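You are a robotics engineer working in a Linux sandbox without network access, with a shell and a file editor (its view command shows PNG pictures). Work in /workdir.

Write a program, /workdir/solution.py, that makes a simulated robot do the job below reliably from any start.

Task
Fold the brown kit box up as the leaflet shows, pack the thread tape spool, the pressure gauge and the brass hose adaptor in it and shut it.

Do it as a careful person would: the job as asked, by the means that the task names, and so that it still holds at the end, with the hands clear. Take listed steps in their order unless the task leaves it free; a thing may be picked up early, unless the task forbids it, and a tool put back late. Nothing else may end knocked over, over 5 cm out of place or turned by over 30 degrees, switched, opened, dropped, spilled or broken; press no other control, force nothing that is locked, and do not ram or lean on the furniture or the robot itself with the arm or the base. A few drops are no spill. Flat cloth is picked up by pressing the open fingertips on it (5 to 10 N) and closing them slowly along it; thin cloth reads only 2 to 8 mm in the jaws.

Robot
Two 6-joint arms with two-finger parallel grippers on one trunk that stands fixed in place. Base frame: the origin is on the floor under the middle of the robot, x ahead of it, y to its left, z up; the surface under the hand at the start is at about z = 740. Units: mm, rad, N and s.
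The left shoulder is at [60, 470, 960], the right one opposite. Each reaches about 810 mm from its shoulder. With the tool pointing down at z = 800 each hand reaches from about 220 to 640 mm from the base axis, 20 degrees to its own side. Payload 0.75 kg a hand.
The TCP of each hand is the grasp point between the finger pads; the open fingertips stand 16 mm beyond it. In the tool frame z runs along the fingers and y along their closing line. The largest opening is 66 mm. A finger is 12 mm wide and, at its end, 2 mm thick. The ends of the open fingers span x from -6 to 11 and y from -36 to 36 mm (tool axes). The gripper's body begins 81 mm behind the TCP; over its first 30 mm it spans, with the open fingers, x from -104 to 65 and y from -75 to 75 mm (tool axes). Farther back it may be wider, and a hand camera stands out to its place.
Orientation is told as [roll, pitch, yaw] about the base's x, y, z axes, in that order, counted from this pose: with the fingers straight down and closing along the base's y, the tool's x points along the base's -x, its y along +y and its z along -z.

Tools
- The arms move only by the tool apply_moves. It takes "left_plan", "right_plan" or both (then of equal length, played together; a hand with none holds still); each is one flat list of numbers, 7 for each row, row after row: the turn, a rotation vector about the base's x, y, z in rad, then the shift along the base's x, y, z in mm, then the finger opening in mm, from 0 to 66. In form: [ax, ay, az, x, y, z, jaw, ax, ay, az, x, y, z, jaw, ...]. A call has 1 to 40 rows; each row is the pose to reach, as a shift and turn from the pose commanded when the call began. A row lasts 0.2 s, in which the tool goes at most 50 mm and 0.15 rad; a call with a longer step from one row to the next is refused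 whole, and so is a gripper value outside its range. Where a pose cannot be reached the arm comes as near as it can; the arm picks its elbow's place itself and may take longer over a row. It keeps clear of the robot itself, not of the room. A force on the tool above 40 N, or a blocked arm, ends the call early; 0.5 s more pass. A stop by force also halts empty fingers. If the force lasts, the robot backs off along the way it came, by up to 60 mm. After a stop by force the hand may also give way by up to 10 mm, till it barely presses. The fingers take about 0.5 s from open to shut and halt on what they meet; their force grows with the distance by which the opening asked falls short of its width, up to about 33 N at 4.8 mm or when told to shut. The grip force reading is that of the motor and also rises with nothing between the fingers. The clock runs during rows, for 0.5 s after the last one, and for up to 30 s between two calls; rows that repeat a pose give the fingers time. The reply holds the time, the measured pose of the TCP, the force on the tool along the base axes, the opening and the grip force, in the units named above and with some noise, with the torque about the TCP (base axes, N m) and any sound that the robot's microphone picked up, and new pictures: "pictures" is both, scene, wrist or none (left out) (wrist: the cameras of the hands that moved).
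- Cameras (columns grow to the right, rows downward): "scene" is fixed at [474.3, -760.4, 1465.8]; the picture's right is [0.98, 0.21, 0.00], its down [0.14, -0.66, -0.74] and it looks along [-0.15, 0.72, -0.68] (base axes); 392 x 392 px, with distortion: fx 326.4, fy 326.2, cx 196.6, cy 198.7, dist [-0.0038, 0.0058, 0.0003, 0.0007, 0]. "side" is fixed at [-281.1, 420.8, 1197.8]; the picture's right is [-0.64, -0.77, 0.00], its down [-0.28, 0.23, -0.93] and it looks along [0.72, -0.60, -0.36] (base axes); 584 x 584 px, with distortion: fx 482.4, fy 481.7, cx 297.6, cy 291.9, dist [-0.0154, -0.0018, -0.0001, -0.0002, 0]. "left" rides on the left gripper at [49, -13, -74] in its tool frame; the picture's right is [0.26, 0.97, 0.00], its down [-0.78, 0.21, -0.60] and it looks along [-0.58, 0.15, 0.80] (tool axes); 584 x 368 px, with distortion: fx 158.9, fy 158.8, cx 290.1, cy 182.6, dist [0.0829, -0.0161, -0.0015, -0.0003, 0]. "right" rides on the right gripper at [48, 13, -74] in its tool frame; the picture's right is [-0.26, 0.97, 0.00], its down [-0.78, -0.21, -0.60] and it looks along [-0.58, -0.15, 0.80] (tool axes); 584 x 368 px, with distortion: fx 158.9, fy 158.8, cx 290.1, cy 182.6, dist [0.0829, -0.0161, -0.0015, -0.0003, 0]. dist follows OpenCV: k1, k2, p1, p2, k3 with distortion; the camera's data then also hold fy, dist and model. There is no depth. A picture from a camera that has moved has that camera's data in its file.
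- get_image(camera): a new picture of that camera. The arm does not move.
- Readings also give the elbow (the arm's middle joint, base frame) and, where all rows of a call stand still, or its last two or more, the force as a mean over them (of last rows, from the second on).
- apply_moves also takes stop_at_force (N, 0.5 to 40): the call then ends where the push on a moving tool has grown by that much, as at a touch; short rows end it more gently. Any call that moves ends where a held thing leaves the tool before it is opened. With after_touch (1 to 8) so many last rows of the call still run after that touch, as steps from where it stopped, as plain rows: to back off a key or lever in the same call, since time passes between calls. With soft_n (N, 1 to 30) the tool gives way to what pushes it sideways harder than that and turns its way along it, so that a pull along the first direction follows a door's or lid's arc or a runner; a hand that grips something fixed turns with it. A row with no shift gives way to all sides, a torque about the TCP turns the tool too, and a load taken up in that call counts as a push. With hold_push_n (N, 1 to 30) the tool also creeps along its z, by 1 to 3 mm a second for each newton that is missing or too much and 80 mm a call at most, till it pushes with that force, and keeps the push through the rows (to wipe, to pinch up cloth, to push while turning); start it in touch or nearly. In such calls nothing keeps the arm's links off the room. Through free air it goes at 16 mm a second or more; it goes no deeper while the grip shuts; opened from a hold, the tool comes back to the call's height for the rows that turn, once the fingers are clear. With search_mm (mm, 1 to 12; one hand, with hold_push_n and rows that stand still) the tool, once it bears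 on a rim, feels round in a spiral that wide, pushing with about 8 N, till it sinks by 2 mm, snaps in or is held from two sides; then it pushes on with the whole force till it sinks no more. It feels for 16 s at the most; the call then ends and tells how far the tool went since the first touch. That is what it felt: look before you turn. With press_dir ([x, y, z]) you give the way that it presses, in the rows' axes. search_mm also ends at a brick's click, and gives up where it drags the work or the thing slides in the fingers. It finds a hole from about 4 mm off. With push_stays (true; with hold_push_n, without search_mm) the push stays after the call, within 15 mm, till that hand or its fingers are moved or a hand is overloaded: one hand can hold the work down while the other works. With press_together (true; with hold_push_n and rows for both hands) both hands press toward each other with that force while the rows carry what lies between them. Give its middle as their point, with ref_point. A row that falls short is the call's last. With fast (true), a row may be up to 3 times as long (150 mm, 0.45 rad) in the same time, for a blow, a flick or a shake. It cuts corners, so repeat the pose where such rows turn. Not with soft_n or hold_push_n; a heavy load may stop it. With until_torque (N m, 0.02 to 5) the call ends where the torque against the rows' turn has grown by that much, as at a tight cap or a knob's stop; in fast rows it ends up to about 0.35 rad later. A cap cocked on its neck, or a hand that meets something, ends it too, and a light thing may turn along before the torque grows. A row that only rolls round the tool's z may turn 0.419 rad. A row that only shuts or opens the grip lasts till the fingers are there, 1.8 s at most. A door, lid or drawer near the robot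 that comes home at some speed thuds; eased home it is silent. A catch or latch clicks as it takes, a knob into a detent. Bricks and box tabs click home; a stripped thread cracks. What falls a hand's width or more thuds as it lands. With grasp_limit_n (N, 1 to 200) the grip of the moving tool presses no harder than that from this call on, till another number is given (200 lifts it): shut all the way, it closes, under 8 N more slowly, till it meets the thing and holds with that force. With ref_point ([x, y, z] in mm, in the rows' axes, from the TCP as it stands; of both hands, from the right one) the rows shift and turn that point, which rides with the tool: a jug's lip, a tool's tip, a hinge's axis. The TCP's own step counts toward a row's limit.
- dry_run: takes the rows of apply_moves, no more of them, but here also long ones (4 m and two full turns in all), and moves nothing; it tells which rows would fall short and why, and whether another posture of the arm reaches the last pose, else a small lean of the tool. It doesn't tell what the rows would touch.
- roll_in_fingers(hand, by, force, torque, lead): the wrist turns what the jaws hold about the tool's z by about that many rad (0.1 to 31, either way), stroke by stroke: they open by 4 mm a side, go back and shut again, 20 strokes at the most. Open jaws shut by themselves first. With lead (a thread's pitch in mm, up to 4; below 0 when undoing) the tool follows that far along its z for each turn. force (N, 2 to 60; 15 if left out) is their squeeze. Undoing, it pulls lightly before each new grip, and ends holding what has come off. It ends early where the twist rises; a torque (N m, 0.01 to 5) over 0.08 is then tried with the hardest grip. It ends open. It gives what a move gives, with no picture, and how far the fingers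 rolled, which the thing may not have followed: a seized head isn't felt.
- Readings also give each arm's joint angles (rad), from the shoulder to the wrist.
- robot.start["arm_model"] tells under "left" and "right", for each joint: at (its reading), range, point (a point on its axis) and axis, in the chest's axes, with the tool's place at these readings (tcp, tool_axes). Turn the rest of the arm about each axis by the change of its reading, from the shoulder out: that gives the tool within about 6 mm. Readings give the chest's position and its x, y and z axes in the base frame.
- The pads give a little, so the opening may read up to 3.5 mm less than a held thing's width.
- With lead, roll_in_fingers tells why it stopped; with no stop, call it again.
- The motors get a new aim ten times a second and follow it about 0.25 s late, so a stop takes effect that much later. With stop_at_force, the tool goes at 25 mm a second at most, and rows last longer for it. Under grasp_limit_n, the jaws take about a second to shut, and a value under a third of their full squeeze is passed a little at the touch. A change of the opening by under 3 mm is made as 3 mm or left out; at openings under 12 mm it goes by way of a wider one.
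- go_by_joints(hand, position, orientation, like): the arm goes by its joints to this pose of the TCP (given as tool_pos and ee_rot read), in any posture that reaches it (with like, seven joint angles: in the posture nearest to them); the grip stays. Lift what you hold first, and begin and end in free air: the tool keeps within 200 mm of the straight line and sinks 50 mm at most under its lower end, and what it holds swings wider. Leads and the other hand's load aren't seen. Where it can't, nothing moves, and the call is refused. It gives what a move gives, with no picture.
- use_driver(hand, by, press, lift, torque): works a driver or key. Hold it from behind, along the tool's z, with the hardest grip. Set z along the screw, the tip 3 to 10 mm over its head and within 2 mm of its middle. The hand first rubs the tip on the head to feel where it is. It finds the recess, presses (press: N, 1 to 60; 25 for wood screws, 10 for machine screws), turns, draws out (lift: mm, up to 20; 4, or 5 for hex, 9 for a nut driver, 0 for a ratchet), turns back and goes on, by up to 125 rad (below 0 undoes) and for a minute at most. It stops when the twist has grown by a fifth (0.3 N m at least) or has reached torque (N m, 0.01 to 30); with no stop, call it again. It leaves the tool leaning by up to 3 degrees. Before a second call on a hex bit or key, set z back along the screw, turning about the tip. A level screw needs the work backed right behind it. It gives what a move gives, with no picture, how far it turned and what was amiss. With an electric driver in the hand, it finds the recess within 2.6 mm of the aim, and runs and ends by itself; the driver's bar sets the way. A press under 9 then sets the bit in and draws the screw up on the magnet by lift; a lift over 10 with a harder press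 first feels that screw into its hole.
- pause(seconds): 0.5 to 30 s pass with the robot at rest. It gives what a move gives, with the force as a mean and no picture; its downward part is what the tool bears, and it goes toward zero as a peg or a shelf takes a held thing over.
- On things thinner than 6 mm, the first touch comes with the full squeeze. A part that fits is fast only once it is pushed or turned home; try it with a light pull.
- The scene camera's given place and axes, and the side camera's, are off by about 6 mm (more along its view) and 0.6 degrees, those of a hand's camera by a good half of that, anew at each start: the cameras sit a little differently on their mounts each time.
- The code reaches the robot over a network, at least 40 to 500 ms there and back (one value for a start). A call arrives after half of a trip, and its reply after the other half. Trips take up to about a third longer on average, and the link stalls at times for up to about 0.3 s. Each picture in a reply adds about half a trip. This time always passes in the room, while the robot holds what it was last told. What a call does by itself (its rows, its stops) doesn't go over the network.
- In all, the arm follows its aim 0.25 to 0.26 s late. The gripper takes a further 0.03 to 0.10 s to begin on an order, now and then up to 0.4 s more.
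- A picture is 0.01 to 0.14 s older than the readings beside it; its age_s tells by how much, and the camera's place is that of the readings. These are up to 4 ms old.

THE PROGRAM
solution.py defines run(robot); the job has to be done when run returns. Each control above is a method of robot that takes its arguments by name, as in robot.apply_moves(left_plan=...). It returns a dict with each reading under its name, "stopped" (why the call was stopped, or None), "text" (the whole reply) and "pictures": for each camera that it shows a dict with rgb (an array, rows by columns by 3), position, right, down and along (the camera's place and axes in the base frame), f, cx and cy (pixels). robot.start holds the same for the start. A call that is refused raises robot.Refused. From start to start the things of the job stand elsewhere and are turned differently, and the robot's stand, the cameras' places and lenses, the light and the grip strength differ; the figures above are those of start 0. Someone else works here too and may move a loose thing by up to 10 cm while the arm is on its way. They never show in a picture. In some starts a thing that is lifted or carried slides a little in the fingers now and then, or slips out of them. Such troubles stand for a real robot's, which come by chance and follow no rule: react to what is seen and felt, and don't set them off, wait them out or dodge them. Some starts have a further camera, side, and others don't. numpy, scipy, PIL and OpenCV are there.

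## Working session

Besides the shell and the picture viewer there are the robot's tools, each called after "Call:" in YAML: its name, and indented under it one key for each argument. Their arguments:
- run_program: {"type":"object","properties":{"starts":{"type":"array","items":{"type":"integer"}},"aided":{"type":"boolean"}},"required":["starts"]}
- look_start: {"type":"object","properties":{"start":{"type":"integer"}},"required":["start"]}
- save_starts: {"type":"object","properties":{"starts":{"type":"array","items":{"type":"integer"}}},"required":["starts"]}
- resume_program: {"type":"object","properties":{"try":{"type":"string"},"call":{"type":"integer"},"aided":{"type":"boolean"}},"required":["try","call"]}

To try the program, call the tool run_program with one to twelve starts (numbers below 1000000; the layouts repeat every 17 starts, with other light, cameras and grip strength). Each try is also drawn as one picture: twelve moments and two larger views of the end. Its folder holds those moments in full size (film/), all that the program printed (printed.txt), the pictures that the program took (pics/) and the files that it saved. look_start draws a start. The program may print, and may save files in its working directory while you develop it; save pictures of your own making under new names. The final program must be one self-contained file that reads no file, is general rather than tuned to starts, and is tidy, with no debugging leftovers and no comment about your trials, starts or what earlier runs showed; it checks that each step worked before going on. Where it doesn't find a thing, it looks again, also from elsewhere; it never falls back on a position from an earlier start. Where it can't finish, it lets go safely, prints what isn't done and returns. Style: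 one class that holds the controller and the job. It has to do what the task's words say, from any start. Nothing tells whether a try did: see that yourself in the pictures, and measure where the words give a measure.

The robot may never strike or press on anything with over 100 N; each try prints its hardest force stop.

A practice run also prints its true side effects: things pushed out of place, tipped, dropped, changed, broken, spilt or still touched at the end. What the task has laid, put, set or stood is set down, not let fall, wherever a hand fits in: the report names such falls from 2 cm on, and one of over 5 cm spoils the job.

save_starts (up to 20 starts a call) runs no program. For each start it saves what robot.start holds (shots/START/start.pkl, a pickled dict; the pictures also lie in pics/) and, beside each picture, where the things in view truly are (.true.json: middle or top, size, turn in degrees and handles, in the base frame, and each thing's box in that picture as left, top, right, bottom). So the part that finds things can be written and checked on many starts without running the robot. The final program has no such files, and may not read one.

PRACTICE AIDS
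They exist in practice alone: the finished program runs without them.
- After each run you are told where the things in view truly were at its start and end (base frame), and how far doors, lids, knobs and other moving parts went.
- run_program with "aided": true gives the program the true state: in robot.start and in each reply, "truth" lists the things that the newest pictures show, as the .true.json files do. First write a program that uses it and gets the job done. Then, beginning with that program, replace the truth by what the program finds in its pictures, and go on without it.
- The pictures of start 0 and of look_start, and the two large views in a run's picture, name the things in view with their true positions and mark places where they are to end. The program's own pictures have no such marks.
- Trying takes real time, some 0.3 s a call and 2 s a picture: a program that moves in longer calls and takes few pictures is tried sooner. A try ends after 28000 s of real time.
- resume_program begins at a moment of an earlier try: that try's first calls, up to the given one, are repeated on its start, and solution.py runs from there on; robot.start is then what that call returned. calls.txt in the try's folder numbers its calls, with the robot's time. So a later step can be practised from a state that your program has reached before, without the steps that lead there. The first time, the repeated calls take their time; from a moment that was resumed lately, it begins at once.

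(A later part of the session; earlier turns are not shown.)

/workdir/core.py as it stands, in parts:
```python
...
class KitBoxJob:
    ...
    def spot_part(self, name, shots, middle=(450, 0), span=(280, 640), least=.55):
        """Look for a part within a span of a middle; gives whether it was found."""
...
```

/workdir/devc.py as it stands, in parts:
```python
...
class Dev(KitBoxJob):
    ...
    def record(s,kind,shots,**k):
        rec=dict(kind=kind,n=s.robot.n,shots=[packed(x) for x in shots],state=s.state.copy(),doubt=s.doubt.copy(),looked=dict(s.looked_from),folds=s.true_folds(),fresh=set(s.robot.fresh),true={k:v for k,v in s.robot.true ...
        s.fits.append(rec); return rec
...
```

```bash
cd /workdir; tail -30 runs/060_start20/out.txt; cat devc.py
```

```text
[7] tour left [126.5 7.0] (323.2 307.2 1.1)
[8] tour left [117.0 7.5] (324.9 305.7 1.1)
[9] tour left [115.0 1.0] (326.0 305.6 1.1)
[11] tour right [140.0 -0.0] (325.4 305.0 1.1)
[12] tour right [158.5 10.5] (324.7 303.2 1.1)
[13] tour right [95.5 5.5] (325.0 304.1 1.1)
Traceback (most recent call last):
  File "/workdir/devc.py", line 68, in session
    try: f(d)
         ~^^^
  File "/workdir/devc.py", line 66, in <lambda>
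    def session(robot,f=lambda d:d.work(),state=None,cls=Dev,**k):
                                 ~~~~~~^^
  File "/workdir/core.py", line 2184, in work
    self.repeat('find the things', lambda: self.survey() or True, None)
    ~~~~~~~~~~~^^^^^^^^^^^^^^^^^^^^^^^^^^^^^^^^^^^^^^^^^^^^^^^^^^^^^^^^
  File "/workdir/core.py", line 2158, in repeat
    if trouble and check and check(*details) or step(*details):
                                                ~~~~^^^^^^^^^^
  File "/workdir/core.py", line 2184, in <lambda>
    self.repeat('find the things', lambda: self.survey() or True, None)
                                           ~~~~~~~~~~~^^
  File "/workdir/core.py", line 2111, in survey
    if not self.spot_part(name, shots, least=1.1):
           ~~~~~~~~~~~~~~^^^^^^^^^^^^^^^^^^^^^^^^
TypeError: Dev.spot_part() got an unexpected keyword argument 'least'
import os
os.environ.setdefault('OMP_NUM_THREADS','1')
import sys, pickle, time, traceback
from core import *
np.set_printoptions(precision=1,suppress=True,linewidth=220)
TRUE={'front':'front wall','top':'wall top','inner':'inner wall','back':'back wall','lid':'lid','flap':'lid flap'}
for e,w in (('+','right'),('-','left')): TRUE.update({'side'+e:w+' side','front ear'+e:w+' front ear','back ear'+e:w+' back ear','wing'+e:w+' lid wing'})
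N={'spool':'thread tape spool','gauge':'pressure gauge','adaptor':'brass hose adaptor'}
def brief(x):
    if isinstance(x,(float,np.floating)): return f'{x:.1f}'
    if isinstance(x,np.ndarray): return '('+' '.join(brief(float(v)) for v in x.ravel())+')'
    if isinstance(x,(tuple,list)): return '['+' '.join(map(brief,x))+']'
    if isinstance(x,dict): return '{'+' '.join(f'{k}:{brief(v)}' for k,v in x.items())+'}'
    return str(x)
def deg(p): return np.r_[p[:2],np.degrees(p[2])]
def packed(x):
    if 'jpg' not in x: x['jpg']=cv2.imencode('.jpg',x['rgb'],[cv2.IMWRITE_JPEG_QUALITY,97,cv2.IMWRITE_JPEG_SAMPLING_FACTOR,cv2.IMWRITE_JPEG_SAMPLING_FACTOR_444])[1]
    return {k:v for k,v in x.items() if k not in('image','rgb')}
class Tap:
    def __init__(s,robot): s.r=robot; s.n=0; s.log=[]; s.true={}; s.fresh=set(); s.start=robot.start; s.Refused=robot.Refused; s.take(robot.start)
    def take(s,o):
        if o.get('truth'): s.fresh=set()
        for t in o.get('truth') or []: n=t['name'].replace('brown kit box ',''); s.true[n]=t; s.fresh.add(n)
        for l in o.get('text','').split('\n'):
            if s.n and any(w in l for w in ('sound','click','hear','out of reach','thud')): print(f'   [{s.n}] !',l[:200])
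        if o.get('stopped'): print(f'   [{s.n}] stopped',o['stopped'],o['left_force'],o['right_force'])
    def __getattr__(s,name):
        def f(**k):
            o=getattr(s.r,name)(**k); s.n+=1; s.take(o); return o
        return f
class Dev(KitBoxJob):
    probing=False; until=None
    def __init__(s,robot,state=None):
        sys.stdout=open('out.txt','w',buffering=1); tap=Tap(robot); s.fits=[]
        if state:
            s.__dict__.update(pickle.load(open(state,'rb'))); tap.n=s.n0; tap.true={**s.true0,**tap.true}; s.robot=tap; s.reading.update(robot.start); s.fits=[]; [s.__dict__.setdefault(k,v) for k,v in dict(tries=Counter(),carrier=None,arm_gap=6,stuck=set(),packers=[]).items()]
        else: super().__init__(tap)
    def keep(s,tag=''):
        d={k:v for k,v in s.__dict__.items() if k not in('robot','fits','until','probing')}; d['reading']={k:v for k,v in s.reading.items() if k not in('pictures','truth')}
        d['n0']=s.robot.n; d['true0']=s.robot.true; pickle.dump(d,open(f'state{s.robot.n}.pkl','wb')); print('== state',s.robot.n,tag,'t',s.reading['time_s'],'cpu',round(time.process_time()))
        if s.until and s.until(s): raise KeyboardInterrupt
    def note(s,*a): print(f'[{s.robot.n}]',*map(brief,a))
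    def true_folds(s): return {k:s.robot.true[n]['now'] for k,n in TRUE.items() if n in s.robot.true}
    def true_part(s,name):
        t=s.robot.true.get(N[name]); return t and np.array([*t['centre'][:2],np.radians(t['yaw']-90)])
    def true_box(s):
        b=s.robot.true.get('brown kit box'); return b and np.array([*b['centre'][:2],np.radians(b['yaw'])])
    def shot(s,camera,reply=None):
        p=super().shot(camera,reply); p['n']=s.robot.n; return p
    def record(s,kind,shots,**k):
        rec=dict(kind=kind,n=s.robot.n,shots=[packed(x) for x in shots],state=s.state.copy(),doubt=s.doubt.copy(),looked=dict(s.looked_from),folds=s.true_folds(),fresh=set(s.robot.fresh),true={k:v for k,v in s.robot.true.items() if 'now' not in v},mount=s.mount,balance=dict(s.balance),**k)
        s.fits.append(rec); return rec
    def fit(s,shots,*a,**k):
        rec=s.record('fit',shots); n=super().fit(shots,*a,**k); rec['after']=s.state.copy(); return n
    def spot_part(s,name,shots,middle,span):
        s.record('part',shots,args=(name,middle,span),edges=s.edges); return super().spot_part(name,shots,middle,span)
    def measure(s,shots,*a):
        s.record('measure',shots,args=a); return super().measure(shots,*a)
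    def probe(s,h,tag,look=True):
        if look and s.probing: s.record('probe',[s.shot(h)],tag=tag)
        B,t=s.box(); tb=s.true_box(); own=s.folds(); tf=s.true_folds(); shown=getattr(s,'shown',{})
        f={k:(v,own[k]) for k,v in tf.items() if abs(v-shown.get(k,0))>2 or (not look and abs(v-own[k])>7)}; s.shown={**shown,**{k:v[0] for k,v in f.items()}}
        s.note(tag,h[0],'tip',(s.pose(h)[1]-t)@B,'miss',(s.pose(h)[1]-s.pose(h,s.aim[h])[1])@B,'F',np.array(s.reading[h+'_force'])@B,'jaw',s.reading[h+'_opening'],'box',deg(s.place()),'' if tb is None else deg(np.r_[(s.place()-tb)[:2],wrap((s.place()-tb)[2])]),f)
    def end(s):
        pickle.dump(s.fits,open('fits.pkl','wb')); sys.stdout.flush()
def session(robot,f=lambda d:d.work(),state=None,cls=Dev,**k):
    d=cls(robot,state); d.__dict__.update(k)
    try: f(d)
    except KeyboardInterrupt: pass
    except Exception: traceback.print_exc(file=sys.stdout)
    finally: d.end()
```

```bash
cd /workdir; python3 - <<'E'
s=open('devc.py').read()
s=s.replace("""    def spot_part(s,name,shots,middle,span):
        s.record('part',shots,args=(name,middle,span),edges=s.edges); return super().spot_part(name,shots,middle,span)""","""    def spot_part(s,name,shots,*a,**k):
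        s.record('part',shots,args=(name,*a),edges=s.edges); return super().spot_part(name,shots,*a,**k)""")
open('devc.py','w').write(s)
E
wc -l part_*.py core.py; cat part_job.py
```

```text
   268 part_head.py
  1018 part_job.py
   187 part_motion.py
   366 part_plan.py
   358 part_vision.py
  2197 core.py
  4394 total
    # ---- small steps ----------------------------------------------------------------------

    def spot(self, name, point, folds=None):
        """A point of the flat blank as it lies in the room, with its panel's outward way and face normal."""
        axes, origin = self.frames(folds)[name][:2]
        return origin + axes @ np.r_[point, 0], axes @ np.r_[PANELS[name][2], 0], axes[:, 2]

    def at(self, x, y, z):
        axes, origin = self.box()
        return origin + axes @ [x, y, z]

    @staticmethod
    def finger_skin(axes, jaw=0.0, sides=(1, -1)):
        """Points on the edges of the fingers' last 40 mm, from the middle of the fingertips."""
        ring = np.linspace(FINGER_END, np.roll(FINGER_END, -1, 0), 4)[:-1].reshape(-1, 3)
        edges = FINGER_END + (FINGER_UP - FINGER_END) * np.linspace(0, 4 / 3, 21)[:, None, None]
        one = np.r_[ring, edges.reshape(-1, 3)] + Y * jaw / 2
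        return np.concatenate([one * [1, side, 1] for side in sides]) @ np.swapaxes(axes, -1, -2)

    def behind(self, name, point, folds, skin, side=1):
        """Where the end of a finger with this skin goes to touch a panel near a point, from under or (-1) over it."""
        axes, origin = self.frames(folds)[name][:2]
        corners = np.array(PANELS[name][3], float)
        normals = unit((np.roll(corners, -1, 0) - corners)[:, ::-1] * [1, -1])
        local = skin @ axes
        over = ((local[:, :2] + point) @ normals.T < (corners * normals).sum(1) + 1).all(1)
        return origin + axes @ np.r_[point, -side * (HALF + (side * local[over, 2]).max(initial=0))]

    def count(self, name):
        """Count a try at something; gives the number of earlier ones."""
        self.tries[name] += 1
        return self.tries[name] - 1

    def park(self, hand):
        self.let_go(hand)
        if np.linalg.norm(self.pose(hand)[1] - self.parking(hand)[1]) > 30:
            self.travel(hand, *self.parking(hand), self.jaw[hand])

    def let_go(self, hand):
        if hand == self.holder:
            self.holder = None
            tip = self.pose(hand)[1]
            self.move(hand, [(None, tip + 3 * Z, None, np.zeros(3))], free=False, rest=0)
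            self.move(hand, [(None, tip + 65 * Z)])
            self.loosen(2, .01)

    def go(self, hand, axes, tip, jaw, zone=np.zeros((0, 4))):
        """Travel to a pose, with the other hand out of a zone and out of the way if it is idle; gives a shot from there."""
        other = OTHER[hand]
        if other != self.holder:
            centres, radii = self.balls(hand, axes, tip, jaw)
            body = self.body(other)
            if self.gap(body[:, :3], body[:, 3], np.r_[zone, np.c_[centres, radii]]) < 25 or self.route(hand, axes, tip, jaw) is None:
                self.park(other)
        self.travel(hand, axes, tip, jaw, pictures='wrist')
        return self.shot(hand, self.reading)

    def approach(self, hand, axes, tip, jaw, *zone):
        self.watch_box([self.go(hand, axes, tip, jaw, *zone)])

    def look_at(self, keys, known, ranges=(210, 290), sight=-Z, hands=HANDS):
        """A shot of some points by the hand that has the best view; known lists the postures used, and grows."""
        best = np.inf, None
        for hand in hands:
            ways = self.viewpoints(hand, keys, ranges, sight, [q for h, q in known if h == hand])
            cost, index = self.choose(hand, ways, self.scenery(), (), best[0])
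            if index is not None:
                best = cost, hand, ways.axes[index, 0], ways.tips[index, 0]
        if best[1] is None:
            raise RuntimeError('no hand gets a view')
        shot = self.go(*best[1:], 0, balls_at(np.linspace(keys.mean(0), best[3], 5), 30))
        known.append((best[1], self.aim[best[1]]))
        return shot

    def refit_box(self, shots):
        """Fit the box to some shots; where they deny it, look for it further off. Gives whether it is where it was."""
        state, doubt, place = self.state.copy(), self.doubt.copy(), self.place()
        self.fit(shots)
        borne, denied = self.evidence(shots)
        self.note('watch', borne, denied, self.place() - place)
        if borne > 30 and denied < .3 * borne:
            return True
        self.state, self.doubt = state, doubt
        shots = shots + [self.shot(camera) for camera in self.fixed]
        _, staying = self.find_box(shots, place, (0, 0, 0), (14, 14, .08))
        there, agreement = self.find_box(shots, place, (130, 130, .65), (14, 14, .08))
        self.note('search', staying, agreement, there - place)
        if agreement > max(.3, staying * 1.15 + .05):
            self.believe(there)
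        self.fit(shots)
        borne, denied = self.evidence(shots)
        if denied > 2 * borne + 30:
            raise RuntimeError('the box is not to be seen')
        return np.linalg.norm((self.place() - place) * [1, 1, 150]) < 25

    def watch_box(self, shots):
        if not self.refit_box(shots):
            raise RuntimeError('the box has moved')

    def inspect(self, name, angles, along=(), sight=None):
        """Let go of the box, look at a panel and measure its crease; gives the angle."""
        self.let_go(self.holder or 'left')
        known = []
        for _ in range(3):
            points, _, _, owner = self.rim(self.frames(), 14)
            _, out, face = self.spot(name, (0, 0), {name: 90})
            shot = self.look_at(points[np.isin(np.array(NAMES)[owner], (name, PANELS[name][0], *along))], known,
                                sight=unit(-out - (.45 if 'wing' in name else .1) * face) if sight is None else sight)
            self.loosen(4, .03)
            self.watch_box([shot])
            if self.measure([shot], name, angles, along):
                break
        else:
            if np.subtract(*self.evidence([shot], names=(name, *along))) < 1:
                raise RuntimeError(f'the {name} cannot be made out')
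        self.probe(shot['camera'], 'inspected ' + name, False)
        return self.folds()[name]

    def stands(self, name):
        """Whether a side, an ear, a wing or the flap is seen to stand as it should."""
        if name not in OVERFOLDS:
            return self.inspect(name, np.arange(-45, 130, 5.0)) > 72
        ears = [ear for ear in HINGES if PANELS[ear][0] == name]
        angle = self.inspect(name, np.arange(0, 130, 5.0), ears)
        for ear in ears:
            self.expect(ear, np.interp(angle, (83, 96), (0, -46)), 7)
        return angle > OVERFOLDS[name].least

    def hold(self, hand, axes, tip, force, push=np.zeros(3), *zone):
        """Press the card down with the shut fingers, coming in against a push so that the joints' friction resists it."""
        skin, start = self.finger_skin(axes), self.box()
        low, spot = skin[skin[:, 2].argmin()], ((tip - start[1]) @ start[0])[:2]
        self.approach(hand, axes, self.at(*spot, 65) - low, 0, *zone)
        touch = self.at(*spot, HALF) - low
        self.move(hand, [(None, touch + 10 * Z + 5 * unit(push))])
        self.holder = hand
        self.move(hand, [(None, touch), (None, touch, None, -force * Z)], 5, free=False)
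        self.loosen(3, .015)

    def station(self, work, helper, hands, enough):
        """The cost of a step, where to move the box for it, the room needed, and the team for where the box now is."""
        cost, hand, *indices = self.plan_team(work, helper, hands)
        zone = self.zone(zip((hand, OTHER[hand]), (work, helper), indices)) if hand else np.zeros((0, 4))
        here = self.place()[None]
        cost += (self.awkward(here) + self.unhandy(here))[0] + .7 * sum(map(self.bother, self.in_the_way(zone)))
        self.note('team', cost, hand, indices)
        better = self.better_place(work, helper, hands, cost - .3) if cost > enough else None
        return (*(better if better and better[1] else (cost, [], zone)), hand, indices)

    def team_up(self, work, helper, hands=HANDS, enough=2.5):
        """Get the box to where two hands can follow two tracks well, and the parts out of their way.

        Gives the working hand, the two tracks as they then lie, and the way chosen from each.
        """
        for _ in range(6):
            start = self.place()
            cost, goals, zone, hand, indices = self.station(work, helper, hands, enough)
            if not np.isfinite(cost):
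                break
            if not (goals or self.in_the_way(zone)):
                return hand, work, helper, *indices
            self.clear(zone)
            for goal in goals:
                self.shift_box(goal)
            enough = max(enough, cost)
            work, helper = (ways and carried(ways, start, self.place()) for ways in (work, helper))
        raise RuntimeError('a part of the box is out of reach')

    def hold_for(self, work, spots, force, enough=3):
        """Team up for a track while the other hand holds the card down; gives the hand, its way and that way's axes."""
        hand, work, helper, index, other = self.team_up(work, self.holding(spots, work.push), HANDS, enough)
        self.hold(OTHER[hand], helper.axes[other, 0], helper.tips[other, 0], force, work.push)
        return hand, index, work.axes[index, 0]

    def shift_box(self, goal):
        """Slide the box to a place, held by a side or, while it is flat, under the fingertips."""
        start = self.place()
        _, hand, ways, index = self.plan_shift(self.handles(), start, goal)
        if hand is None:
            raise RuntimeError('the box is out of reach')
        zone = self.zone([(hand, ways, index)])
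        self.note('shift', hand, start, goal)
        if not ways.jaw:
            self.hold(hand, ways.axes[index, 0], ways.tips[index, 0], 8, np.zeros(3), zone)
            return self.drag(hand, goal)
        self.approach(hand, ways.axes[index, 1], ways.tips[index, 1], ways.jaw, zone)
        path = carried(ways, start, np.linspace(self.place(), goal, 7))
        stops = list(zip(path.axes[:, index, 0], path.tips[:, index, 0]))
        self.move(hand, stops[:1], 12)
        self.move(hand, [(None, None, 10), (None, None, 0), (), ()] + stops[1:], 12, free=False)
        self.state[SLOT['box']] = goal
        self.loosen(5, .05)
        self.move(hand, [(None, None, ways.jaw), (), (), (None, stops[-1][1] + 55 * Z)], 12, pictures='wrist')
        self.watch_box([self.shot(hand, self.reading)])

    def drag(self, hand, goal):
        for _ in range(4):
            shift = (goal - self.place()) * [1, 1, 0]
            if np.linalg.norm(shift) < 8:
                break
            tip = self.pose(hand)[1] * [1, 1, 0] + self.pose(hand, self.aim[hand])[1] * Z
            shift *= min(1, 120 / np.linalg.norm(shift))
            if not np.isfinite(self.effort(hand, track(self.pose(hand)[0][None], [tip + shift], 0, 0))[0]):
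                break
            self.move(hand, [(None, tip, None, unit(shift) * 3 - 8 * Z), (None, tip + shift), (None, None, None, -8 * Z)],
                      12, free=False, pictures='wrist')
            shots = [self.shot(hand, self.reading)] + [self.shot(camera) for camera in self.fixed]
            self.believe(self.find_box(shots, self.place() + (self.pose(hand)[1] - tip) * [.85, .85, 0], (40, 40, .2), (10, 10, .05))[0])
            self.fit(shots)
            self.probe(hand, 'dragged', False)
        self.let_go(hand)

    # ---- the parts ------------------------------------------------------------------------

    def spot_part(self, name, shots, middle=(450, 0), span=(280, 640), least=.55):
        """Look for a part within a span of a middle; gives whether it was found."""
        place, _ = self.find_part(name, shots, np.array(middle), span, 6)
        place, agreement = self.find_part(name, shots, place, (8, 8), 2)
        self.note('part', name, place, agreement, len(shots), self.true_part(name))
        if agreement > least:
            if np.isnan(place[2]) and np.hypot(*(place - self.parts.get(name, place))[:2]) < 10:
                place[2] = self.parts.get(name, place)[2]
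            self.parts[name] = place
        return agreement > least

    def seek_part(self, name):
        """Find a part anew: near where it was, else all over the table until two views agree."""
        def look(place):
            return self.look_at(placed(ring(80, 0), np.r_[place[:2], 0]), known, (290, 380))

        shots, known = [self.shot(camera) for camera in self.fixed], []
        if name in self.parts:
            if self.spot_part(name, shots, self.parts[name], (18, 18), .65):
                return
            shots.append(look(self.parts[name]))
            if self.spot_part(name, shots[-1:], self.parts[name], (130, 130), .65):
                return
        for place in (self.place(), (400, -250), (560, -100), (560, 150), (350, -450), (350, 350), (300, 0)):
            if self.spot_part(name, shots, least=1.1):
                return
            shots.append(look(place))
        if not self.spot_part(name, shots):
            raise RuntimeError(f'the {name} is not to be seen')

    def pick(self, name, yaws, leans, hands):
        """Take hold of a part, looking at it again from above and from close by."""
        for _ in range(5):
            place = np.nan_to_num(self.parts[name])
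            ways = self.for_fingers(self.grasps(name, place, yaws, leans), self.scenery([name]))
            _, hand, index = self.choose_hand(ways, self.scenery(PARTS), hands)
            if hand is None:
                raise RuntimeError(f'the {name} is out of reach')
            shot = self.go(hand, ways.axes[index, 1], ways.tips[index, 1], 66, self.swept(hand, ways, index))
            if not self.spot_part(name, [shot], place, (130, 130)):
                self.seek_part(name)
                continue
            change = (self.parts[name] - place) * [1, 1, name == 'gauge']
            if not (np.hypot(*change[:2]) < 25 and abs(wrap(change[2])) < .35):
                continue
            ways, place = carried(ways, place, place + change), self.parts[name]
            self.move(hand, [(ways.axes[index, 0], ways.tips[index, 0] + 32 * Z, ways.jaw)], 15, pictures='wrist')
            if self.spot_part(name, [self.shot(hand, self.reading)], place, (10, 10)):
                break
        else:
            raise RuntimeError(f'the {name} does not stay in view')
        tip = ways.tips[index, 0] + np.r_[(self.parts[name] - place)[:2], 0]
        self.move(hand, [(None, tip + 28 * Z), (None, tip)], 8)
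        self.move(hand, [(None, None, 0)], free=False, rest=4)
        self.probe(hand, 'gripped', False)
        if not self.grips(hand, name):
            raise RuntimeError(f'the {name} is not in the jaws')
        self.carrier = hand

    def grips(self, hand, name):
        return abs(self.reading[hand + '_opening'] - PARTS[name][2]) < 8

    def carry_path(self, name, hand, axes, tip):
        """The poses that take a part to above a pose, as low and as straight as what stands between allows."""
< truncated lines 286-768 >
...ide)) for aside, roll in options]),
                np.array([(aside / 18) ** 2 for aside, _ in options]))

    @staticmethod
    def lid_chain(total):
        """How the creases of back wall and lid share a turn."""
        lid = max(total - 90, min(total * .28, 12))
        return {'back': total - lid, 'lid': lid}

    def flap_poses(self, axes, totals):
        """The tool's axes and fingertips as they pinch the flap while the lid is turned up by some angles."""
        return [(self.tilt(total) @ axes, self.spot('flap', (0, 265), self.lid_chain(total))[0]) for total in totals]

    def raise_lid(self):
        """Pinch the flap and turn the lid up by it, so far that it springs back to stand clear of the table."""
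        first, last = self.folds()['back'] + self.folds()['lid'], 60 + 6 * self.count('lid')
        axes, dislike = self.lid_stances(-90, 90 - self.folds()['flap'])
        tools, tips = zip(*self.flap_poses(axes, (first, first, 30, last)))
        tips = np.array(tips) + np.eye(4)[0, :, None] * 50 * self.spot('flap', (0, 0))[1]
        hand, _, axes = self.hold_for(track(np.stack(tools, 1), tips, 28, dislike), BASE_SPOTS, 14)
        tip = self.flap_poses(axes, [first])[0][1]
        self.approach(hand, axes, tip - 50 * axes[:, 2], 28)
        poses = self.flap_poses(self.tilt(-first) @ axes, np.r_[np.linspace(first, last, 15), np.linspace(last, last * .42, 5)])
        self.move(hand, poses[:1], 10)
        self.move(hand, [(None, None, 12), (None, None, 0), (), ()], free=False)
        self.probe(hand, 'pinched')
        self.expect('back', 22, 5)
        self.move(hand, poses[:15], 12, free=False, rest=5)
        self.probe(hand, 'lifted')
        tool, tip = poses[-1]
        self.move(hand, poses[15:] + [(None, None, 40), (), (), (None, tip - 45 * tool[:, 2])], 12)
        return self.lid_is_raised()

    def lid_is_raised(self):
        self.expect('lid', 1, 3)
        return self.inspect('back', np.arange(0, 49, 3.0), LID, unit(self.box()[0] @ [0, -.5, -1])) > 15

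    def shut_lid(self):
        """Swing the back wall and the lid up, tuck the flap in behind the inner wall and press the lid home."""
        (rear, dislike), (fore, _) = self.lid_stances(-90, 42), self.lid_stances(90, 50)
        rear = track(rear, [self.at(0, y, z) for y, z in ((280, 30), (90, 150), (48, 55), (46, 32))], 30, dislike)
        fore = track(fore, [self.at(0, y, z) for y, z in ((-66, 53), (-108, 125), (-27, 59))], 8, dislike)
        hand, rear, fore, index, other = self.team_up(rear._replace(takes=LID), fore)
        front, axes = OTHER[hand], rear.axes[index, 0]
        self.approach(front, fore.axes[other, 0], self.at(0, -84, 85), 8)
        self.move(front, [(None, self.at(0, -68, 62))])
        self.holder = front
        self.move(front, [(None, self.at(0, -65.5, 51)), (None, None, None, -14 * Z)], 4, free=False)
        self.bring_lid(hand, axes)
        self.holder = None
        self.move(front, [(None, self.at(0, -68, 55), None, np.zeros(3)), (None, self.at(0, -105, 65), 0)], 12, rest=0)
        self.tuck_flap(hand, front, axes)
        return self.lid_is_shut()

    def lid_is_shut(self):
        """Whether the lid is seen to lie flat on the box and to hide the spool; else it is taken to stand as it looks."""
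        flap = min(self.folds()['flap'], 58)
        states = [{'back': back, 'lid': lid, 'flap': 86 if lid > 85 else flap} for back, lid in (
            (88, 93), (88, 82), (88, 70), (88, 56), (88, 42), (54, 54), (51, 42), (50, 28), (50, 12), (36, 3), (24, 1), (13, 1))]
        known, scores = [], np.zeros(len(states))
        for hand in HANDS:
            self.park(hand)
        for sight in ((0, .5, -1), (-.7, .3, -1), (.7, .3, -1)):
            shot = self.look_at(np.array([self.at(*corner) for corner in grid((-80, 80), (-70, 120), (0, 80))]), known,
                                (260, 330), unit(self.box()[0] @ sight))
            self.loosen(4, .03)
            top = project(self.view(shot), placed(grid(range(-72, 73, 3), range(-52, 53, 3), [52]), self.place()))
            scores[:2] -= 1e3 * (colours(sample(shot['image'], top[None]))['red'].mean() > .01)
            state, doubt, fits = self.state.copy(), self.doubt.copy(), []
            for i, folds in enumerate(states):
                self.state, self.doubt = state.copy(), doubt.copy()
                for name, angle in folds.items():
                    self.expect(name, angle, 2)
                self.fit([shot], (10, 5, 2.5))
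                borne, denied = self.evidence([shot])
                scores[i] += borne - 2 * denied
                fits.append((self.state, self.doubt))
            self.state, self.doubt = fits[scores.argmax()]
            self.note('lid', scores, [self.true_folds().get(k) for k in ('back', 'lid', 'flap')])
            self.watch_box([shot])
            if len(known) > 1 and abs(scores[0] - scores[1:].max()) > 6:
                break
        return scores.argmax() == 0

    def bring_lid(self, hand, axes):
        """Get behind the raised lid and push it on until the open fingers cradle it half shut."""
        first, stops = int(np.clip(self.folds()['back'] + self.folds()['lid'] - 8, 9, 100)), []
        for total in (*range(first, 105, 10), 110):
            face = self.spot('lid', (0, 228), self.lid_chain(total))[2]
            y = np.interp(total, (10, 40, 80, 110), (234, 224, 215, 175))
            stops.append((axes, self.behind('lid', (0, y), self.lid_chain(total), self.finger_skin(axes)), None,
                          face * 280 / (y - 117.7 + 51 * (total < 95))))
        away = self.box()[0] @ [0, 1, .1]
        self.approach(hand, axes, stops[0][1] + 55 * away, 0)
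        for name, angle in (('back', 50), ('lid', 12)):
            self.expect(name, max(angle, self.folds()[name]), 6)
        self.move(hand, [(None, stops[0][1])] + stops, 12, free=False)
        self.probe(hand, 'up')
        self.move(hand, [(axes, self.cradle(axes, 90, lid, jaw), jaw, self.spot('lid', (0, 0), {'back': 90, 'lid': lid})[2] * force)
                         for lid, jaw, force in ((28, 20, 5), (38, 45, 6), (48, 57, 6), (58, 57, 6))]
                  + [(None, None, None, -6 * Z)], 10, free=False)
        self.probe(hand, 'cradle')
        if (self.pose(hand)[1] - self.pose(hand, self.aim[hand])[1])[2] > 6:
            raise RuntimeError('the lid is blocked')
        for name, angle in (('back', 90), ('lid', 59), ('flap', self.folds()['flap'])):
            self.expect(name, angle, 3)

    def tuck_flap(self, hand, front, axes):
        """With one hand on the lid, bend the flap in with the other and lower both until it is behind the inner wall."""
        def on_flap(back, lid, flap, off):
            point, _, face = self.spot('flap', (0, 267.6), {'back': back, 'lid': lid, 'flap': flap})
            return point - face * (HALF + 1 + off), face

        self.move(front, [(None, self.at(0, -110, 125))], 12, pictures='wrist')
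        self.loosen(2, .01)
        shots = [self.shot(front, self.reading)]
        self.fit(shots)
        self.probe(front, 'over flap', False)
        way, tool = self.box()[0][:, 1], self.pose(front, self.aim[front])[0]
        start = [self.folds()[name] for name in ('back', 'lid', 'flap')]
        self.move(front, [(None, on_flap(*start, 14)[0])], 12)
        rows = {hand: [], front: []}
        course = np.array([(*start, 0, 5), (88, 61, 80, 4, 5), (88, 65, 108, 9, 5), (88, 78, 104, 9, 8)])
        for back, lid, flap, push, press in np.concatenate([np.linspace(a, b, 7)[1:] for a, b in zip(course, course[1:])]):
            tip, face = on_flap(back, lid, flap, 0)
            rows[front].append((self.joints_for(front, tool, tip), 0, face * push))
            rows[hand].append((self.joints_for(hand, axes, self.cradle(axes, back, lid, 57)), 57, -press * Z - .6 * push * (face @ way) * way))
        self.play(rows, free=False, rest=2)
        self.probe(front, 'in')
        tip = self.pose(front)[1]
        self.play({front: self.rows_along(front, [(None, tip - way * 5, None, np.zeros(3)), (None, tip - way * 50 + Z * 12)], 5),
                   hand: [(self.aim[hand], 57, -8 * Z)]}, free=False)
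        self.probe(front, 'out')
        self.move(hand, [(axes, self.cradle(axes, 89, 84, 57), 57, -11 * Z)], 4, free=False, pictures='wrist')
        self.probe(hand, '84')
        self.move(front, [(None, self.at(0, -80, 90)), (None, self.at(0, -45, 85))], 12)
        self.move(front, [(None, self.at(0, -42, 66), None, -2 * Z), (None, self.at(0, -42, 53), None, -4 * Z)], 3, free=False, rest=2)
        self.probe(front, 'home')
        self.move(hand, [(None, None, None, np.zeros(3)), (None, self.at(0, 75, 110)), (None, self.at(0, 135, 140))], 10, free=False)
        self.move(front, [(None, None, None, np.zeros(3)), (None, self.at(0, -60, 115))], 10)
        self.loosen(6, .04)

    # ---- the job --------------------------------------------------------------------------

    def survey(self):
        """Find the leaflet, the blank, the table's edges and the parts, and calibrate the arms on the blank."""
        self.calibrate_mounts()
        shots = [self.shot(camera, self.robot.start) for camera in self.fixed]
        self.find_leaflet(shots)
        for hand in HANDS:
            self.park(hand)
        shots += [self.shot(camera) for camera in self.fixed]
        place, agreement = self.find_box(shots, [420, 100, 0], (180, 340, np.pi), (20, 20, np.pi / 24))
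        for spot in ((400, 150), (400, -150)):
            if agreement < .4:
                shots.append(self.look_at(placed(ring(150, 0), (*spot, 0)), [], (380, 450)))
                place, agreement = self.find_box(shots, [420, 100, 0], (180, 340, np.pi), (20, 20, np.pi / 24))
        if agreement < .4:
            raise RuntimeError('the blank is not to be seen')
        self.believe(place)
        self.fit(shots[-len(self.fixed):])
        self.find_leaflet(shots)
        known = []
        for hand in HANDS:
            for _ in range(3):
                shots.append(self.look_at(self.footprint(self.place()), known, (230, 330, 450), hands=[hand]))
                self.fit(shots[-1:], (30, 18, 10, 5, 2.5, 2))
                self.note('tour', hand, self.evidence(shots[-1:]), self.place())
            self.park(hand)
        self.find_table(shots)
        for name in PARTS:
            if not self.spot_part(name, shots, least=1.1):
                self.seek_part(name)

    def withdraw(self):
        """Set down what is being carried, let go of the card, back both hands off and park them."""
        carrier, self.carrier, self.holder = self.carrier, None, None
        self.play({hand: self.rows_along(hand, [(*self.pose(hand), None, np.zeros(3))], 10) for hand in HANDS}, free=False)
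        if carrier and self.reading[carrier + '_opening'] > 15:
            tip = self.pose(carrier)[1]
            for height in np.arange(tip[2] - 8, TABLE + 4, -8):
                self.move(carrier, [(None, np.r_[tip[:2], height])], free=False)
                if self.pose(carrier)[1][2] > height + 7:
                    break
        for hand in HANDS:
            axes, tip = self.pose(hand)
            if tip[2] < TABLE + 120:
                back = tip - axes[:, 2] * 35
                self.move(hand, [(axes, tip + 2 * Z, min(66, self.reading[hand + '_opening'] + 14)), (), (), (None, (tip + back) / 2, 66),
                                 (), (None, back), (None, back + 55 * Z + 20 * unit(tip - self.pose(OTHER[hand])[1]))],
                          10, grasp_limit_n=200)
        for hand in HANDS:
            self.park(hand)

    def recover(self):
        """Get the hands clear and find the box and the parts again."""
        self.withdraw()
        shots = [self.shot(camera) for camera in self.fixed]
        place, agreement = self.find_box(shots, self.place(), (130, 130, .65), (14, 14, .08))
        if agreement < .5 * len(shots):
            place, agreement = max((place, agreement), self.find_box(shots, [420, 50, 0], (200, 400, np.pi), (20, 20, np.pi / 24)),
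                                   key=lambda found: found[1])
        if agreement > .3:
            self.believe(place)
            self.fit(shots)
        self.watch_box([self.look_at(self.footprint(self.place()), [], (290, 380))])
        for name in PARTS:
            if name not in self.packed:
                self.seek_part(name)

    def repeat(self, what, step, check, *details):
        """Do a step until it has worked; after any trouble set things straight and check how far it got."""
        if what in self.done: return  # dev
        trouble = False
        for _ in range(7):
            try:
                if trouble:
                    self.recover()
                if trouble and check and check(*details) or step(*details):
                    self.done.append(what)
                    self.note('DONE', what)
                    self.keep(what)
                    return
                trouble = False
                self.note('AGAIN', what)
            except (RuntimeError, self.robot.Refused) as error:
                print(f'While trying to {what}: {error}.')
                trouble = True
        raise RuntimeError(f'could not {what}')

    def in_turn(self, names, ways, spots, step):
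        """Fold some panels, each time the one that is easiest to get at, and see that the first ones have stayed so."""
        left = list(names)
        left = [name for name in left if f'fold the {name}' not in self.done]  # dev
        name = names[-1]  # dev
        while left:
            name = min(left, key=lambda n: self.plan_team(ways(n), self.holding(spots(n), ways(n).push))[0])
            self.repeat(f'fold the {name}', step, self.stands, name)
            left.remove(name)
        for other in names:
            if other != name:
                self.repeat(f'keep the {other} up', lambda n: self.stands(n) or step(n), None, other)

    def work(self):
        self.repeat('find the things', lambda: self.survey() or True, None)
        for name in PARTS:
            self.repeat(f'get at the {name}', self.fetch, None, name)
        self.in_turn(('side-', 'side+'), self.pushing, lambda name: OVERFOLDS[name].spots, self.overfold)
        self.in_turn([name for name in HINGES if 'ear' in name], self.turning, lambda name: EAR_SPOTS, self.fold_ear)
        self.repeat('lock the front wall', self.fold_front, self.front_is_locked)
        self.repeat('fold the flap', self.overfold, self.stands, 'flap')
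        self.in_turn(('wing-', 'wing+'), self.pushing, lambda name: OVERFOLDS[name].spots, self.overfold)
        self.repeat('raise the lid', self.raise_lid, self.lid_is_raised)
        for name in PARTS:
            self.repeat(f'pack the {name}', self.pack, None, name)
        self.repeat('shut the lid', self.shut_lid, self.lid_is_shut)
        for hand in HANDS:
            self.park(hand)
```

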